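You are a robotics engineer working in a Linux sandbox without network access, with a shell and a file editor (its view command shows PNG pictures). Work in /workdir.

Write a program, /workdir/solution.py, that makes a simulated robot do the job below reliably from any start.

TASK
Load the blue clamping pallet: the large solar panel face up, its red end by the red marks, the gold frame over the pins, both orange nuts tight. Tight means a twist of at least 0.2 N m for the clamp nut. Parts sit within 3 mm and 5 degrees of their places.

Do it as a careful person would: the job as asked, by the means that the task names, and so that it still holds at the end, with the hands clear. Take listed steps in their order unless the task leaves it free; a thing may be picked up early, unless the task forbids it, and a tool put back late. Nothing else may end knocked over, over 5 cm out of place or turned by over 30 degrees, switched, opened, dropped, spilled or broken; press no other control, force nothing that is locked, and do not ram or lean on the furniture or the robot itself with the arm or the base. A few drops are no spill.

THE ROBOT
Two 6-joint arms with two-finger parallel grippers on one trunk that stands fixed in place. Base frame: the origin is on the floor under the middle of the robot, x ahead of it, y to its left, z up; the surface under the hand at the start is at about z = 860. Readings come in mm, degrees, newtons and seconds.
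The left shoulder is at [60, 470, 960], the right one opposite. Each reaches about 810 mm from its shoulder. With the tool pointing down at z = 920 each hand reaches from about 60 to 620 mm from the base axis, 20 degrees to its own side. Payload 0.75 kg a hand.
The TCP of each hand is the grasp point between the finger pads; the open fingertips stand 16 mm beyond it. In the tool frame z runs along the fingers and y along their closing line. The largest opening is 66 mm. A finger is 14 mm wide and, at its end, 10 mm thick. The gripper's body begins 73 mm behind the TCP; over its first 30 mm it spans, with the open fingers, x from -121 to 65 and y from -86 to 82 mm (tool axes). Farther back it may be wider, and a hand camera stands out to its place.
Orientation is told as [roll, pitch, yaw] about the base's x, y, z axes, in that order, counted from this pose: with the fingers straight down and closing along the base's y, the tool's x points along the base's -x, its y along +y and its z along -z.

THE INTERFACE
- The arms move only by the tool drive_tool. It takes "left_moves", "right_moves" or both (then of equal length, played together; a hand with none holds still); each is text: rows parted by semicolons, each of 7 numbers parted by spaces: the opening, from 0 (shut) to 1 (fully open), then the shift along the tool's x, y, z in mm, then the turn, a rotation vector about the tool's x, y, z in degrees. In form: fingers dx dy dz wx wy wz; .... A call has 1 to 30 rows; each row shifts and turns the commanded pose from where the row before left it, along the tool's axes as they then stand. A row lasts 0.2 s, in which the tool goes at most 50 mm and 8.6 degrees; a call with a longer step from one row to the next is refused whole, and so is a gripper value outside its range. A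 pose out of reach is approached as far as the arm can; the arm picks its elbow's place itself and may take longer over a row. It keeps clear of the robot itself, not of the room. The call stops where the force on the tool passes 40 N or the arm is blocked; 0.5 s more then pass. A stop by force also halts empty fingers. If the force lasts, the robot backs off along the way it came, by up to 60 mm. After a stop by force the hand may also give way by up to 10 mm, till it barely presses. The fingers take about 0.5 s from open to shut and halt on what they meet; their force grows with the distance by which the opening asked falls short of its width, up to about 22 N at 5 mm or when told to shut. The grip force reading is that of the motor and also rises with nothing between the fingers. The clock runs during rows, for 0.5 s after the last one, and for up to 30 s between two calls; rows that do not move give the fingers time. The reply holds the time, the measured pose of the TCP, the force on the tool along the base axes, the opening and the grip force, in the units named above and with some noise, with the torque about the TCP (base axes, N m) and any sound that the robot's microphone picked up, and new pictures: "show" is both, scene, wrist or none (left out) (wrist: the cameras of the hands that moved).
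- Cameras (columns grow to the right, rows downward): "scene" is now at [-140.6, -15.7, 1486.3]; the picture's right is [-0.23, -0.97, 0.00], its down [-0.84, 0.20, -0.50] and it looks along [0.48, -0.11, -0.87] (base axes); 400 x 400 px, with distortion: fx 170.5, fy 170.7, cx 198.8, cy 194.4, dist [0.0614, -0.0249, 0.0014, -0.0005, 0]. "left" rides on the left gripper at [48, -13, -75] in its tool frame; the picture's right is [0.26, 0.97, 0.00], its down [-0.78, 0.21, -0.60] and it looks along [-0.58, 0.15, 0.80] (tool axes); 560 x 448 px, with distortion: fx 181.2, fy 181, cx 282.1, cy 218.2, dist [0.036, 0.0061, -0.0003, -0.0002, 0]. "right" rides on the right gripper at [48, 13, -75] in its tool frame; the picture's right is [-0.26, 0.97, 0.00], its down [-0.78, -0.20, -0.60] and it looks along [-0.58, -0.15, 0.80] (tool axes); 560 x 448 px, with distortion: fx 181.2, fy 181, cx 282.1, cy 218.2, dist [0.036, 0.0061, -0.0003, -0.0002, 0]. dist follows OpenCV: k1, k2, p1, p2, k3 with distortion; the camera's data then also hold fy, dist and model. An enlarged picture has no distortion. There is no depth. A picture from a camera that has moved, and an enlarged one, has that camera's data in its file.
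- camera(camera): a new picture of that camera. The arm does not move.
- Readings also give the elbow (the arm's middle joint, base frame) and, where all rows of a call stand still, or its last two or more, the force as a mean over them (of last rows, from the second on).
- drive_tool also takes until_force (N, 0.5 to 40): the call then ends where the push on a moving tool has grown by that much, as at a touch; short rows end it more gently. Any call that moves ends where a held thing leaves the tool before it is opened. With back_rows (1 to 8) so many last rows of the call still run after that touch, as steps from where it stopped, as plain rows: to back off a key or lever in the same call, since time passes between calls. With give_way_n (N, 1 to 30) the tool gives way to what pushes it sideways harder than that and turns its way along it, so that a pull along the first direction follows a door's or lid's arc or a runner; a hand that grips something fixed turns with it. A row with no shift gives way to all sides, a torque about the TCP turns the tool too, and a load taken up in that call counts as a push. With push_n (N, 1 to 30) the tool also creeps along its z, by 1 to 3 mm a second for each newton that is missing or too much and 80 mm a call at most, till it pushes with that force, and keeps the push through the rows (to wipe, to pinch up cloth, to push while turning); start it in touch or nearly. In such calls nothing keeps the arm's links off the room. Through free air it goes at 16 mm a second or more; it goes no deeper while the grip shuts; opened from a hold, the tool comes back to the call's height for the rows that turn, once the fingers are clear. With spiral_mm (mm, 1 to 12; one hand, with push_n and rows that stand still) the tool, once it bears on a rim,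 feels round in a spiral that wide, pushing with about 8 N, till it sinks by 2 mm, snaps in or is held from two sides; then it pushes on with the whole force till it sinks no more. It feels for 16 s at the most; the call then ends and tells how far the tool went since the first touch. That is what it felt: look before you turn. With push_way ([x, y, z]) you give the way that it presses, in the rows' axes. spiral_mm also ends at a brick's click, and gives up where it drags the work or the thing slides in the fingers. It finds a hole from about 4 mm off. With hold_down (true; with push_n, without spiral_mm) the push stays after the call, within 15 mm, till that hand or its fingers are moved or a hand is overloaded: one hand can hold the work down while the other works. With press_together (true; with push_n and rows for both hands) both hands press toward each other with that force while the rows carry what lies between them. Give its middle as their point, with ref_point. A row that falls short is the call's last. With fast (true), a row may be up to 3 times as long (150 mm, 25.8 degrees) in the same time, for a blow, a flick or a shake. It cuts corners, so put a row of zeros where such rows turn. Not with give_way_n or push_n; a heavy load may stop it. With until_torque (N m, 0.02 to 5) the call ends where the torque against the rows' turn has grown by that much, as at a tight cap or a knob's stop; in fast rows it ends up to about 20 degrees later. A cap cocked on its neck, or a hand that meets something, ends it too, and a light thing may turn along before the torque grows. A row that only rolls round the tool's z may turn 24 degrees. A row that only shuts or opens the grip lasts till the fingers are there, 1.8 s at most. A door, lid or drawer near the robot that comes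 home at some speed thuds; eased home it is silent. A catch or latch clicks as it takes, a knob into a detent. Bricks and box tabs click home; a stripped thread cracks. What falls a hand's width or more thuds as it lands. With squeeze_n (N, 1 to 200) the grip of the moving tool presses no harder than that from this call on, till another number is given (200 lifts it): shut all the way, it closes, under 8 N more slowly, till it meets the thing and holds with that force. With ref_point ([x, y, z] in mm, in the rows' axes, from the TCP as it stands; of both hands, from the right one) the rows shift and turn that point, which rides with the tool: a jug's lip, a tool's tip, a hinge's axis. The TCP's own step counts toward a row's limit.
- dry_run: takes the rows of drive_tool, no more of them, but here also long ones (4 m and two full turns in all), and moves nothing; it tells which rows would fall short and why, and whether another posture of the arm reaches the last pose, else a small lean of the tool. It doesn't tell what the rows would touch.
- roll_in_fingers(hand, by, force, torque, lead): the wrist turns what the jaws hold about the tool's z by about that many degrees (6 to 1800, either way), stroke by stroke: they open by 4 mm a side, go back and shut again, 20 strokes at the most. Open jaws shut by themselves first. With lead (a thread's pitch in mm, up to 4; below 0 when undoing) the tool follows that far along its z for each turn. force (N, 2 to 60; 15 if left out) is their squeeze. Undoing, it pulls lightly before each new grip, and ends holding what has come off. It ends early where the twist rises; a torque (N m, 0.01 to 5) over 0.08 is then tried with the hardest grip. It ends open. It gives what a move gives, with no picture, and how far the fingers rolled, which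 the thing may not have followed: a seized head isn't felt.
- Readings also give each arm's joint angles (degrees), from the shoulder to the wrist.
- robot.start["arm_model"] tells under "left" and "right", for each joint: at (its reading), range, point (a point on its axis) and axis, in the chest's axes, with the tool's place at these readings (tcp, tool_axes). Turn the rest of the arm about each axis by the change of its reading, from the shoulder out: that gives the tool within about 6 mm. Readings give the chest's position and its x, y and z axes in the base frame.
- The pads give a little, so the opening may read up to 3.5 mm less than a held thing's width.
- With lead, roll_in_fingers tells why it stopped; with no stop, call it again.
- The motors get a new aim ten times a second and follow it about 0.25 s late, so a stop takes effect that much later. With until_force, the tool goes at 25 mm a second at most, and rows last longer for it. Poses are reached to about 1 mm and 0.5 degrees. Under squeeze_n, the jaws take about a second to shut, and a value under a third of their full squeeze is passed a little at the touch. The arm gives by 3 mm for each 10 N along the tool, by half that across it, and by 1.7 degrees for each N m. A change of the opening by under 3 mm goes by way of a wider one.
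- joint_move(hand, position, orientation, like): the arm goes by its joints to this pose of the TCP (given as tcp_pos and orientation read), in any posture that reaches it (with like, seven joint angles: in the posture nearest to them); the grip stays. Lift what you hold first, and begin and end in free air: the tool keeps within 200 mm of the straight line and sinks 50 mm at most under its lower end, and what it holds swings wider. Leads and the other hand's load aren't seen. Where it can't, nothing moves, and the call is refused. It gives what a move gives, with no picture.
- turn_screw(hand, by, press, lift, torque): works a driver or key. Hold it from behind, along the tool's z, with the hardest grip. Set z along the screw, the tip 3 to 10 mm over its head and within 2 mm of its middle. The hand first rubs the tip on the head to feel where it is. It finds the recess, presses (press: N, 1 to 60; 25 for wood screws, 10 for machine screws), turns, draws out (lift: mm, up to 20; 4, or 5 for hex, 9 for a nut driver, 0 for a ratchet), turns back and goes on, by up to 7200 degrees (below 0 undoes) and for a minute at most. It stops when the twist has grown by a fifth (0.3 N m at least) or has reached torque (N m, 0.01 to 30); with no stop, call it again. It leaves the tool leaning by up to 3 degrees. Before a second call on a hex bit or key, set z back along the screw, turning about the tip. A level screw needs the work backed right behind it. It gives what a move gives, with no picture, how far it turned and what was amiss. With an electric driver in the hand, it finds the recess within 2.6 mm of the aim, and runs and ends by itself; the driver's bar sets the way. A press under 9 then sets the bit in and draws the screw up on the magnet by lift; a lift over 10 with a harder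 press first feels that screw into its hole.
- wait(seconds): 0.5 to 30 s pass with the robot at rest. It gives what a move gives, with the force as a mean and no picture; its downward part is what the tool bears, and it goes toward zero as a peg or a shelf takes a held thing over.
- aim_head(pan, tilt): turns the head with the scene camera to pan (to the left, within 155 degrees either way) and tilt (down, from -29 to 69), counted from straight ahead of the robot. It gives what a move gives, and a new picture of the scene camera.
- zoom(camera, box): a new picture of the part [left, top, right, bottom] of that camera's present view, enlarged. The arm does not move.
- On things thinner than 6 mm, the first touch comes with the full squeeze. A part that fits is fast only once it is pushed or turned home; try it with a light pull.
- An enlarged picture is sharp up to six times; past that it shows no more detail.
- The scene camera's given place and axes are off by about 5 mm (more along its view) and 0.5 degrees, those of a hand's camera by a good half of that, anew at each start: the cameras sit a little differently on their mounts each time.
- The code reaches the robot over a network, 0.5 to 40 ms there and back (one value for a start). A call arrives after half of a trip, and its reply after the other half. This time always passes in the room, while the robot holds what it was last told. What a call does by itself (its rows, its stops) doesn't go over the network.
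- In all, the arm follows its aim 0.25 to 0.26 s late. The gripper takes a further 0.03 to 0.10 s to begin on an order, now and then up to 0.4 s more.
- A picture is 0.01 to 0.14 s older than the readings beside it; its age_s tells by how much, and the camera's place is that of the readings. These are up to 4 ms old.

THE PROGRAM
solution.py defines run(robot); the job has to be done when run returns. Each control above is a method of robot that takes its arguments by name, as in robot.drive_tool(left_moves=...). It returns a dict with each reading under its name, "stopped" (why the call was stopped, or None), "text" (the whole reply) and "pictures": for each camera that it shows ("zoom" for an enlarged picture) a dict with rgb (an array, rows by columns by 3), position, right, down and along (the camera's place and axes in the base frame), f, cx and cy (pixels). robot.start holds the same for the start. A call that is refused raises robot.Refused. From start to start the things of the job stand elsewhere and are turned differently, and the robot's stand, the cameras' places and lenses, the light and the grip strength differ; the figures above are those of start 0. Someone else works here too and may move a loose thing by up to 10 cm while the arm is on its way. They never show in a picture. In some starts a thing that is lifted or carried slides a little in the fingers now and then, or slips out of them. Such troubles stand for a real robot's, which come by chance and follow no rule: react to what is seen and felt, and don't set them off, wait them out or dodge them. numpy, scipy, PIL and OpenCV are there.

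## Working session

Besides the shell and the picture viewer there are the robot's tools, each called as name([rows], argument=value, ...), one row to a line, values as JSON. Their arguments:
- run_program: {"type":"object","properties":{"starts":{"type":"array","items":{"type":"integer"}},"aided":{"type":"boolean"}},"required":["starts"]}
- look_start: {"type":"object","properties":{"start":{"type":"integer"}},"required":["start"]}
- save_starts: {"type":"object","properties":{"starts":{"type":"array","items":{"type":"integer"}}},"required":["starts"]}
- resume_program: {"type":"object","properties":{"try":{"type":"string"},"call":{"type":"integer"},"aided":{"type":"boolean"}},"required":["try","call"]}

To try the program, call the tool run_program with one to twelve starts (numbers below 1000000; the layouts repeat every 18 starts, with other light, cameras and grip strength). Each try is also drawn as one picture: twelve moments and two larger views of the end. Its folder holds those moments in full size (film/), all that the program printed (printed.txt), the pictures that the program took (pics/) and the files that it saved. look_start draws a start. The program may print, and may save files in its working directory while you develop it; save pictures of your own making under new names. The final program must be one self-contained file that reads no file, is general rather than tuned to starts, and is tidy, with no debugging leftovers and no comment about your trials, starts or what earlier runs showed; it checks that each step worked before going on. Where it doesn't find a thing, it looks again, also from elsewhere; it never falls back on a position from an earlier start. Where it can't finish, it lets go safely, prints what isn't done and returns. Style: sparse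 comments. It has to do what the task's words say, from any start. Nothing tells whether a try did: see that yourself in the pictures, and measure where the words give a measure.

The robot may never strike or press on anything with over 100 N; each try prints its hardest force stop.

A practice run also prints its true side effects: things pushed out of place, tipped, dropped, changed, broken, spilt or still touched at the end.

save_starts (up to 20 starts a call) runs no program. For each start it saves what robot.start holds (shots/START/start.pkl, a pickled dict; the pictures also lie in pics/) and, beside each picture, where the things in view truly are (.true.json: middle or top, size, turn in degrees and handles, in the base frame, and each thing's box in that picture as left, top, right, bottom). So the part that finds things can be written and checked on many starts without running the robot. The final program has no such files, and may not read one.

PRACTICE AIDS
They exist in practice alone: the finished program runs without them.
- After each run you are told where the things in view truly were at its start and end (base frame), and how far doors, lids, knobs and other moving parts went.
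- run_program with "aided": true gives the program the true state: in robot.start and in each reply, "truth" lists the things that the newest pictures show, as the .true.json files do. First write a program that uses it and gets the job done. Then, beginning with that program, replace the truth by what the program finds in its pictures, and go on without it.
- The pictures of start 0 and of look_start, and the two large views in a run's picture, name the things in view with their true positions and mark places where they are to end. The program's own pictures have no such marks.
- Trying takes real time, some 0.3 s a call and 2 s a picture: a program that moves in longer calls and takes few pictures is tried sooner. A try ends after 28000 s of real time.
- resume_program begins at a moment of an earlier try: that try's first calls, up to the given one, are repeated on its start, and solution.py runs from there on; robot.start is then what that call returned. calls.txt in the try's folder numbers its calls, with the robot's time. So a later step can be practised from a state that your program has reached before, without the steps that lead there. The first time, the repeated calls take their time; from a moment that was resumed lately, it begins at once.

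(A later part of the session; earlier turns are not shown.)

run_program(starts=[110,114,119,122,125,127], aided=true)

```text
start 110: the program ran to its end; ended at 439 s after 345 calls; force stops 0; side effects: none; picture: runs/055_start110/film.png
truly, at the start (base frame, mm): clamping pallet middle [501.0, 54.0, 878.0], turned 81.0 degrees; large solar panel middle [494.0, -188.0, 864.0], turned 20.0 degrees; clamp frame middle [350.0, 107.0, 864.0], turned 71.0 degrees; clamp nut middle [343.0, 241.0, 867.0], turned 117.0 degrees; clamp nut middle [410.0, 249.0, 867.0], turned -102.0 degrees; ribbed parts board middle [407.0, -215.0, 867.0], turned -83.0 degrees; stopper switch middle [625.0, 200.0, 924.0], turned to 0.0 degrees (shut 0.0, open 90.0); clamp switch middle [625.0, 145.0, 924.0], turned to 0.0 degrees (shut 0.0, open 90.0); belt switch middle [625.0, 255.0, 924.0], turned to 50.0 degrees (shut 0.0, open 100.0); emergency stop button middle [625.0, -30.0, 939.0], slid to 0.0 (shut 0.0, open 8.0); reset button middle [625.0, 90.0, 917.0], slid to -0.0 (shut 0.0, open 4.0); wiping sponge middle [600.0, -122.0, 871.0]; main switch middle [625.0, 35.0, 923.0], turned to 90.0 degrees (shut 0.0, open 90.0); ink pad middle [603.0, -200.0, 865.0], turned -90.0 degrees; rubber stamp middle [605.0, -262.0, 890.0], turned -2.0 degrees
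truly, at the end (base frame, mm): clamping pallet middle [502.0, 54.0, 878.0], turned 81.0 degrees; large solar panel middle [502.0, 54.0, 879.0], turned 81.0 degrees; clamp frame middle [350.0, 107.0, 864.0], turned 71.0 degrees; clamp nut middle [343.0, 241.0, 867.0], turned 117.0 degrees; clamp nut middle [410.0, 249.0, 867.0], turned -102.0 degrees; reset button middle [625.0, 90.0, 917.0], slid to -0.0 (shut 0.0, open 4.0); main switch middle [625.0, 35.0, 923.0], turned to 90.0 degrees (shut 0.0, open 90.0); clamp switch middle [625.0, 145.0, 924.0], turned to 0.0 degrees (shut 0.0, open 90.0); emergency stop button middle [625.0, -30.0, 939.0], slid to 0.0 (shut 0.0, open 8.0); stopper switch middle [625.0, 200.0, 924.0], turned to 0.0 degrees (shut 0.0, open 90.0); belt switch middle [625.0, 255.0, 924.0], turned to 50.0 degrees (shut 0.0, open 100.0); wiping sponge middle [602.0, -122.0, 871.0]; ink pad middle [603.0, -200.0, 865.0], turned -90.0 degrees; solar panel middle [800.0, 70.0, 861.0], turned -82.0 degrees; ribbed parts board middle [406.0, -216.0, 867.0], turned -83.0 degrees; cracked solar panel middle [800.0, -20.0, 861.0], turned -70.0 degrees
truly, parts that move: stopper switch turns from 0 (shut) to 90 (open) degrees: 0 at the start, 0 to 0 on the way, 0 at the end; clamp switch turns from 0 (shut) to 90 (open) degrees: 0 at the start, 0 to 0 on the way, 0 at the end; belt switch turns from 0 (shut) to 100 (open) degrees: 50 at the start, 50 to 50 on the way, 50 at the end; emergency stop button slides from 0 (shut) to 8 (open) mm: 0 at the start, 0 to 0 on the way, 0 at the end; reset button slides from 0 (shut) to 4 (open) mm: -0 at the start, -0 to -0 on the way, -0 at the end; main switch turns from 0 (shut) to 90 (open) degrees: 90 at the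 start, 90 to 90 on the way, 90 at the end; test button slides from 0 (shut) to 4 (open) mm: -0 at the start, -0 to -0 on the way, -0 at the end
4 troubles: #53 panel dropped | #97 panel is not where it was | #175 right arm was stopped: stopped in row 5 (right hand): t | #202 panel is not where it was || TEST OK

start 114: the program ran to its end; ended at 201 s after 163 calls; force stops 0; side effects: none; picture: runs/055_start114/film.png
truly, at the start (base frame, mm): clamping pallet middle [336.0, 29.0, 878.0], turned 105.0 degrees; large solar panel middle [383.0, -160.0, 875.0], turned 35.0 degrees; clamp frame middle [446.0, 162.0, 864.0], turned 88.0 degrees; clamp nut middle [382.0, 231.0, 867.0], turned 74.0 degrees; clamp nut middle [288.0, 258.0, 867.0], turned 15.0 degrees; ribbed parts board middle [362.0, -202.0, 867.0], turned -101.0 degrees; belt switch middle [575.0, 205.0, 924.0], turned to 50.0 degrees (shut 0.0, open 100.0); stopper switch middle [575.0, 150.0, 924.0], turned to 0.0 degrees (shut 0.0, open 90.0); emergency stop button middle [575.0, -80.0, 939.0], slid to 0.0 (shut 0.0, open 8.0); main switch middle [575.0, -15.0, 923.0], turned to 90.0 degrees (shut 0.0, open 90.0); clamp switch middle [575.0, 95.0, 924.0], turned to 0.0 degrees (shut 0.0, open 90.0); reset button middle [575.0, 40.0, 917.0], slid to -0.0 (shut 0.0, open 4.0); wiping sponge middle [550.0, -172.0, 871.0]; ink pad middle [553.0, -250.0, 865.0], turned -90.0 degrees; rubber stamp middle [555.0, -312.0, 890.0], turned -2.0 degrees
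truly, at the end (base frame, mm): clamping pallet middle [336.0, 29.0, 878.0], turned 105.0 degrees; large solar panel middle [336.0, 29.0, 879.0], turned 105.0 degrees; clamp frame middle [446.0, 162.0, 864.0], turned 88.0 degrees; clamp nut middle [382.0, 231.0, 867.0], turned 74.0 degrees; clamp nut middle [288.0, 258.0, 867.0], turned 15.0 degrees; main switch middle [575.0, -15.0, 923.0], turned to 90.0 degrees (shut 0.0, open 90.0); clamp switch middle [575.0, 95.0, 924.0], turned to 0.0 degrees (shut 0.0, open 90.0); ribbed parts board middle [366.0, -206.0, 867.0], turned -102.0 degrees; stopper switch middle [575.0, 150.0, 924.0], turned to 0.0 degrees (shut 0.0, open 90.0); emergency stop button middle [575.0, -80.0, 939.0], slid to 0.0 (shut 0.0, open 8.0); belt switch middle [575.0, 205.0, 924.0], turned to 50.0 degrees (shut 0.0, open 100.0); ink pad middle [553.0, -250.0, 865.0], turned -90.0 degrees; rubber stamp middle [555.0, -312.0, 890.0], turned -2.0 degrees; solar panel middle [750.0, 20.0, 861.0], turned -82.0 degrees; antistatic brush middle [692.0, -172.0, 869.0], turned 10.0 degrees; cracked solar panel middle [750.0, -70.0, 861.0], turned -70.0 degrees
truly, parts that move: belt switch turns from 0 (shut) to 100 (open) degrees: 50 at the start, 50 to 50 on the way, 50 at the end; stopper switch turns from 0 (shut) to 90 (open) degrees: 0 at the start, 0 to 0 on the way, 0 at the end; emergency stop button slides from 0 (shut) to 8 (open) mm: 0 at the start, 0 to 0 on the way, 0 at the end; main switch turns from 0 (shut) to 90 (open) degrees: 90 at the start, 90 to 90 on the way, 90 at the end; clamp switch turns from 0 (shut) to 90 (open) degrees: 0 at the start, 0 to 0 on the way, 0 at the end; reset button slides from 0 (shut) to 4 (open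) mm: -0 at the start, -0 to -0 on the way, -0 at the end
1 troubles: #47 panel dropped || TEST OK

start 119: the program ran to its end; ended at 211 s after 183 calls; force stops 0; side effects: none; picture: runs/055_start119/film.png
truly, at the start (base frame, mm): clamping pallet middle [377.0, 45.0, 878.0], turned -86.0 degrees; large solar panel middle [382.0, -181.0, 865.0], turned 126.0 degrees; clamp frame middle [397.0, 192.0, 864.0], turned -4.0 degrees; clamp nut middle [343.0, 325.0, 867.0], turned 64.0 degrees; clamp nut middle [396.0, 259.0, 867.0], turned -177.0 degrees; ribbed parts board middle [454.0, -143.0, 867.0], turned -88.0 degrees; belt switch middle [625.0, 255.0, 924.0], turned to 50.0 degrees (shut 0.0, open 100.0); stopper switch middle [625.0, 200.0, 924.0], turned to 0.0 degrees (shut 0.0, open 90.0); emergency stop button middle [625.0, -30.0, 939.0], slid to 0.0 (shut 0.0, open 8.0); clamp switch middle [625.0, 145.0, 924.0], turned to 0.0 degrees (shut 0.0, open 90.0); main switch middle [625.0, 35.0, 923.0], turned to 90.0 degrees (shut 0.0, open 90.0); wiping sponge middle [600.0, -122.0, 871.0]; reset button middle [625.0, 90.0, 917.0], slid to -0.0 (shut 0.0, open 4.0); ink pad middle [603.0, -200.0, 865.0], turned -90.0 degrees; rubber stamp middle [605.0, -262.0, 890.0], turned -2.0 degrees
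truly, at the end (base frame, mm): clamping pallet middle [377.0, 45.0, 878.0], turned -86.0 degrees; large solar panel middle [377.0, 45.0, 879.0], turned -86.0 degrees; clamp frame middle [402.0, 194.0, 864.0], turned -4.0 degrees; clamp nut middle [343.0, 325.0, 867.0], turned 64.0 degrees; clamp nut middle [396.0, 259.0, 867.0], turned -177.0 degrees; ribbed parts board middle [454.0, -143.0, 867.0], turned -88.0 degrees; main switch middle [625.0, 35.0, 923.0], turned to 90.0 degrees (shut 0.0, open 90.0); emergency stop button middle [625.0, -30.0, 939.0], slid to 0.0 (shut 0.0, open 8.0); wiping sponge middle [600.0, -122.0, 871.0]; stopper switch middle [625.0, 200.0, 924.0], turned to 0.0 degrees (shut 0.0, open 90.0); belt switch middle [625.0, 255.0, 924.0], turned to 50.0 degrees (shut 0.0, open 100.0); ink pad middle [603.0, -200.0, 865.0], turned -90.0 degrees; rubber stamp middle [605.0, -262.0, 890.0], turned -2.0 degrees; antistatic brush middle [742.0, -122.0, 869.0], turned 10.0 degrees; solar panel middle [800.0, 70.0, 861.0], turned -82.0 degrees; cracked solar panel middle [800.0, -20.0, 861.0], turned -70.0 degrees
truly, parts that move: belt switch turns from 0 (shut) to 100 (open) degrees: 50 at the start, 50 to 50 on the way, 50 at the end; stopper switch turns from 0 (shut) to 90 (open) degrees: 0 at the start, 0 to 0 on the way, 0 at the end; emergency stop button slides from 0 (shut) to 8 (open) mm: 0 at the start, 0 to 0 on the way, 0 at the end; clamp switch turns from 0 (shut) to 90 (open) degrees: 0 at the start, 0 to 0 on the way, 0 at the end; main switch turns from 0 (shut) to 90 (open) degrees: 90 at the start, 90 to 90 on the way, 90 at the end; reset button slides from 0 (shut) to 4 (open) mm: -0 at the start, -0 to -0 on the way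, -0 at the end; supplies cupboard door turns from 0 (shut) to 110 (open) degrees: 0 at the start, 0 to 0 on the way, 0 at the end
2 troubles: #30 panel is not where it was | #114 panel dropped || TEST OK

start 122: the program ran to its end; ended at 886 s after 521 calls; force stops 0; side effects: none; picture: runs/055_start122/film.png
truly, at the start (base frame, mm): clamping pallet middle [389.0, 36.0, 878.0], turned 106.0 degrees; large solar panel middle [399.0, -192.0, 864.0], turned -99.0 degrees; clamp frame middle [356.0, 230.0, 864.0], turned -130.0 degrees; clamp nut middle [454.0, 384.0, 867.0], turned 73.0 degrees; clamp nut middle [466.0, 239.0, 867.0], turned -75.0 degrees; ribbed parts board middle [325.0, -190.0, 867.0], turned -83.0 degrees; emergency stop button middle [575.0, -30.0, 939.0], slid to 0.0 (shut 0.0, open 8.0); main switch middle [575.0, 35.0, 923.0], turned to 90.0 degrees (shut 0.0, open 90.0); wiping sponge middle [550.0, -122.0, 871.0]; reset button middle [575.0, 90.0, 917.0], slid to -0.0 (shut 0.0, open 4.0); stopper switch middle [575.0, 200.0, 924.0], turned to 0.0 degrees (shut 0.0, open 90.0); ink pad middle [553.0, -200.0, 865.0], turned -90.0 degrees; belt switch middle [575.0, 255.0, 924.0], turned to 50.0 degrees (shut 0.0, open 100.0); clamp switch middle [575.0, 145.0, 924.0], turned to 0.0 degrees (shut 0.0, open 90.0); rubber stamp middle [555.0, -262.0, 890.0], turned -2.0 degrees
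truly, at the end (base frame, mm): clamping pallet middle [384.0, 31.0, 878.0], turned 102.0 degrees; large solar panel middle [385.0, 31.0, 879.0], turned 101.0 degrees; clamp frame middle [356.0, 230.0, 864.0], turned -130.0 degrees; clamp nut middle [454.0, 384.0, 867.0], turned 73.0 degrees; clamp nut middle [466.0, 239.0, 867.0], turned -75.0 degrees; emergency stop button middle [575.0, -30.0, 939.0], slid to 0.0 (shut 0.0, open 8.0); reset button middle [575.0, 90.0, 917.0], slid to -0.0 (shut 0.0, open 4.0); wiping sponge middle [550.0, -122.0, 871.0]; ribbed parts board middle [330.0, -189.0, 867.0], turned -83.0 degrees; clamp switch middle [575.0, 145.0, 924.0], turned to 0.0 degrees (shut 0.0, open 90.0); stopper switch middle [575.0, 200.0, 924.0], turned to 0.0 degrees (shut 0.0, open 90.0); ink pad middle [553.0, -200.0, 865.0], turned -90.0 degrees; belt switch middle [575.0, 255.0, 924.0], turned to 50.0 degrees (shut 0.0, open 100.0); rubber stamp middle [555.0, -262.0, 890.0], turned -2.0 degrees; antistatic brush middle [692.0, -122.0, 869.0], turned 10.0 degrees; solar panel middle [750.0, 70.0, 861.0], turned -82.0 degrees
truly, parts that move: emergency stop button slides from 0 (shut) to 8 (open) mm: 0 at the start, 0 to 0 on the way, 0 at the end; main switch turns from 0 (shut) to 90 (open) degrees: 90 at the start, 90 to 90 on the way, 90 at the end; reset button slides from 0 (shut) to 4 (open) mm: -0 at the start, -0 to -0 on the way, -0 at the end; stopper switch turns from 0 (shut) to 90 (open) degrees: 0 at the start, 0 to 0 on the way, 0 at the end; belt switch turns from 0 (shut) to 100 (open) degrees: 50 at the start, 50 to 50 on the way, 50 at the end; clamp switch turns from 0 (shut) to 90 (open) degrees: 0 at the start, 0 to 0 on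 the way, 0 at the end
18 troubles: #48 panel dropped | #71 panel is not where it was | #91 panel is not where it was | #126 panel is not where it was || TEST OK

start 125: the program ran to its end; ended at 416 s after 328 calls; force stops 0; side effects: none; picture: runs/055_start125/film.png
truly, at the start (base frame, mm): clamping pallet middle [426.0, 0.0, 878.0], turned -89.0 degrees; large solar panel middle [510.0, -144.0, 861.0], turned 102.0 degrees; clamp frame middle [411.0, 193.0, 864.0], turned -93.0 degrees; clamp nut middle [398.0, 346.0, 867.0], turned 97.0 degrees; clamp nut middle [480.0, 262.0, 867.0], turned 179.0 degrees; ribbed parts board middle [410.0, -210.0, 867.0], turned -90.0 degrees; belt switch middle [625.0, 205.0, 924.0], turned to 50.0 degrees (shut 0.0, open 100.0); stopper switch middle [625.0, 150.0, 924.0], turned to 0.0 degrees (shut 0.0, open 90.0); clamp switch middle [625.0, 95.0, 924.0], turned to 0.0 degrees (shut 0.0, open 90.0); emergency stop button middle [625.0, -80.0, 939.0], slid to 0.0 (shut 0.0, open 8.0); main switch middle [625.0, -15.0, 923.0], turned to 90.0 degrees (shut 0.0, open 90.0); reset button middle [625.0, 40.0, 917.0], slid to -0.0 (shut 0.0, open 4.0); wiping sponge middle [600.0, -172.0, 871.0]; ink pad middle [603.0, -250.0, 865.0], turned -90.0 degrees
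truly, at the end (base frame, mm): clamping pallet middle [381.0, 26.0, 878.0], turned 16.0 degrees; large solar panel middle [381.0, 25.0, 879.0], turned 16.0 degrees; clamp frame middle [411.0, 195.0, 864.0], turned -93.0 degrees; clamp nut middle [398.0, 346.0, 867.0], turned 97.0 degrees; clamp nut middle [480.0, 262.0, 867.0], turned 179.0 degrees; ribbed parts board middle [410.0, -210.0, 867.0], turned -90.0 degrees; main switch middle [625.0, -15.0, 923.0], turned to 90.0 degrees (shut 0.0, open 90.0); emergency stop button middle [625.0, -80.0, 939.0], slid to 0.0 (shut 0.0, open 8.0); stopper switch middle [625.0, 150.0, 924.0], turned to 0.0 degrees (shut 0.0, open 90.0); wiping sponge middle [600.0, -172.0, 871.0]; belt switch middle [625.0, 205.0, 924.0], turned to 50.0 degrees (shut 0.0, open 100.0); ink pad middle [603.0, -250.0, 865.0], turned -90.0 degrees; rubber stamp middle [605.0, -312.0, 890.0], turned -2.0 degrees; antistatic brush middle [742.0, -172.0, 869.0], turned 10.0 degrees; solar panel middle [800.0, 20.0, 861.0], turned -82.0 degrees; cracked solar panel middle [800.0, -70.0, 861.0], turned -70.0 degrees
truly, parts that move: belt switch turns from 0 (shut) to 100 (open) degrees: 50 at the start, 50 to 50 on the way, 50 at the end; stopper switch turns from 0 (shut) to 90 (open) degrees: 0 at the start, 0 to 0 on the way, 0 at the end; clamp switch turns from 0 (shut) to 90 (open) degrees: 0 at the start, 0 to 0 on the way, 0 at the end; emergency stop button slides from 0 (shut) to 8 (open) mm: 0 at the start, 0 to 0 on the way, 0 at the end; main switch turns from 0 (shut) to 90 (open) degrees: 90 at the start, 90 to 90 on the way, 90 at the end; reset button slides from 0 (shut) to 4 (open) mm: -0 at the start, -0 to -0 on the way,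 -0 at the end; supplies cupboard door turns from 0 (shut) to 110 (open) degrees: 0 at the start, 0 to 0 on the way, 0 at the end; test button slides from 0 (shut) to 4 (open) mm: -0 at the start, -0 to -0 on the way, -0 at the end
3 troubles: #69 panel is not where it was | #135 panel dropped | #260 left arm was stopped: stopped in row 12 (left hand): th || TEST OK

start 127: the program ran to its end; ended at 189 s after 156 calls; force stops 0; side effects: none; picture: runs/055_start127/film.png
truly, at the start (base frame, mm): clamping pallet middle [426.0, 39.0, 878.0], turned -78.0 degrees; large solar panel middle [403.0, -198.0, 872.0], turned 76.0 degrees; clamp frame middle [551.0, 50.0, 864.0], turned 79.0 degrees; clamp nut middle [447.0, 208.0, 867.0], turned -37.0 degrees; clamp nut middle [573.0, 273.0, 867.0], turned -64.0 degrees; ribbed parts board middle [453.0, -185.0, 867.0], turned -116.0 degrees; emergency stop button middle [675.0, -30.0, 939.0], slid to 0.0 (shut 0.0, open 8.0); wiping sponge middle [650.0, -122.0, 871.0]; main switch middle [675.0, 35.0, 923.0], turned to 90.0 degrees (shut 0.0, open 90.0); stopper switch middle [675.0, 200.0, 924.0], turned to 0.0 degrees (shut 0.0, open 90.0); ink pad middle [653.0, -200.0, 865.0], turned -90.0 degrees; clamp switch middle [675.0, 145.0, 924.0], turned to 0.0 degrees (shut 0.0, open 90.0); belt switch middle [675.0, 255.0, 924.0], turned to 50.0 degrees (shut 0.0, open 100.0)
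truly, at the end (base frame, mm): clamping pallet middle [426.0, 39.0, 878.0], turned -78.0 degrees; large solar panel middle [427.0, 40.0, 879.0], turned -78.0 degrees; clamp frame middle [551.0, 50.0, 864.0], turned 79.0 degrees; clamp nut middle [447.0, 208.0, 867.0], turned -37.0 degrees; clamp nut middle [573.0, 273.0, 867.0], turned -64.0 degrees; ribbed parts board middle [453.0, -185.0, 867.0], turned -116.0 degrees; main switch middle [675.0, 35.0, 923.0], turned to 90.0 degrees (shut 0.0, open 90.0); reset button middle [675.0, 90.0, 917.0], slid to -0.0 (shut 0.0, open 4.0); emergency stop button middle [675.0, -30.0, 939.0], slid to 0.0 (shut 0.0, open 8.0); clamp switch middle [675.0, 145.0, 924.0], turned to 0.0 degrees (shut 0.0, open 90.0); wiping sponge middle [650.0, -122.0, 871.0]; stopper switch middle [675.0, 200.0, 924.0], turned to 0.0 degrees (shut 0.0, open 90.0); belt switch middle [675.0, 255.0, 924.0], turned to 50.0 degrees (shut 0.0, open 100.0); solar panel middle [850.0, 70.0, 861.0], turned -82.0 degrees; cracked solar panel middle [850.0, -20.0, 861.0], turned -70.0 degrees; pass bin middle [780.0, -215.0, 877.0], turned -90.0 degrees
truly, parts that move: emergency stop button slides from 0 (shut) to 8 (open) mm: 0 at the start, 0 to 0 on the way, 0 at the end; main switch turns from 0 (shut) to 90 (open) degrees: 90 at the start, 90 to 90 on the way, 90 at the end; stopper switch turns from 0 (shut) to 90 (open) degrees: 0 at the start, 0 to 0 on the way, 0 at the end; clamp switch turns from 0 (shut) to 90 (open) degrees: 0 at the start, 0 to 0 on the way, 0 at the end; belt switch turns from 0 (shut) to 100 (open) degrees: 50 at the start, 50 to 50 on the way, 50 at the end; reset button slides from 0 (shut) to 4 (open) mm: -0 at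 the start, -0 to -0 on the way, -0 at the end
1 troubles: #49 panel dropped || TEST OK
```

```bash
cd /workdir && cat build.sh && wc -l src/* && ls runs | tail -20
```

```text
#!/bin/bash
cd /workdir
case "$1" in
final) cat src/a_geom.py src/b_vision.py src/c_arm.py src/d_*.py | grep -v '# dev$' > solution.py;;
exp) cat src/a_geom.py src/b_vision.py src/c_arm.py src/dev_note.py $(ls src/d_*.py 2>/dev/null) src/exp.py src/z_log.py > solution.py;;
*) cat src/a_geom.py src/b_vision.py src/c_arm.py src/dev_note.py src/d_*.py src/z_log.py > solution.py;;
esac
python3 -m py_compile solution.py
  106 src/a_geom.py
  305 src/b_vision.py
  286 src/c_arm.py
  222 src/d_1_scene.py
  189 src/d_2_plan.py
  554 src/d_3_job.py
   15 src/dev_note.py
   36 src/exp.py
   28 src/z_log.py
 1741 total
053_start108
053_start109
053_start111
053_start113
053_start115
053_start117
053_start121
053_start122
054_start108
054_start110
054_start111
054_start114
054_start119
054_start122
055_start110
055_start114
055_start119
055_start122
055_start125
055_start127
```

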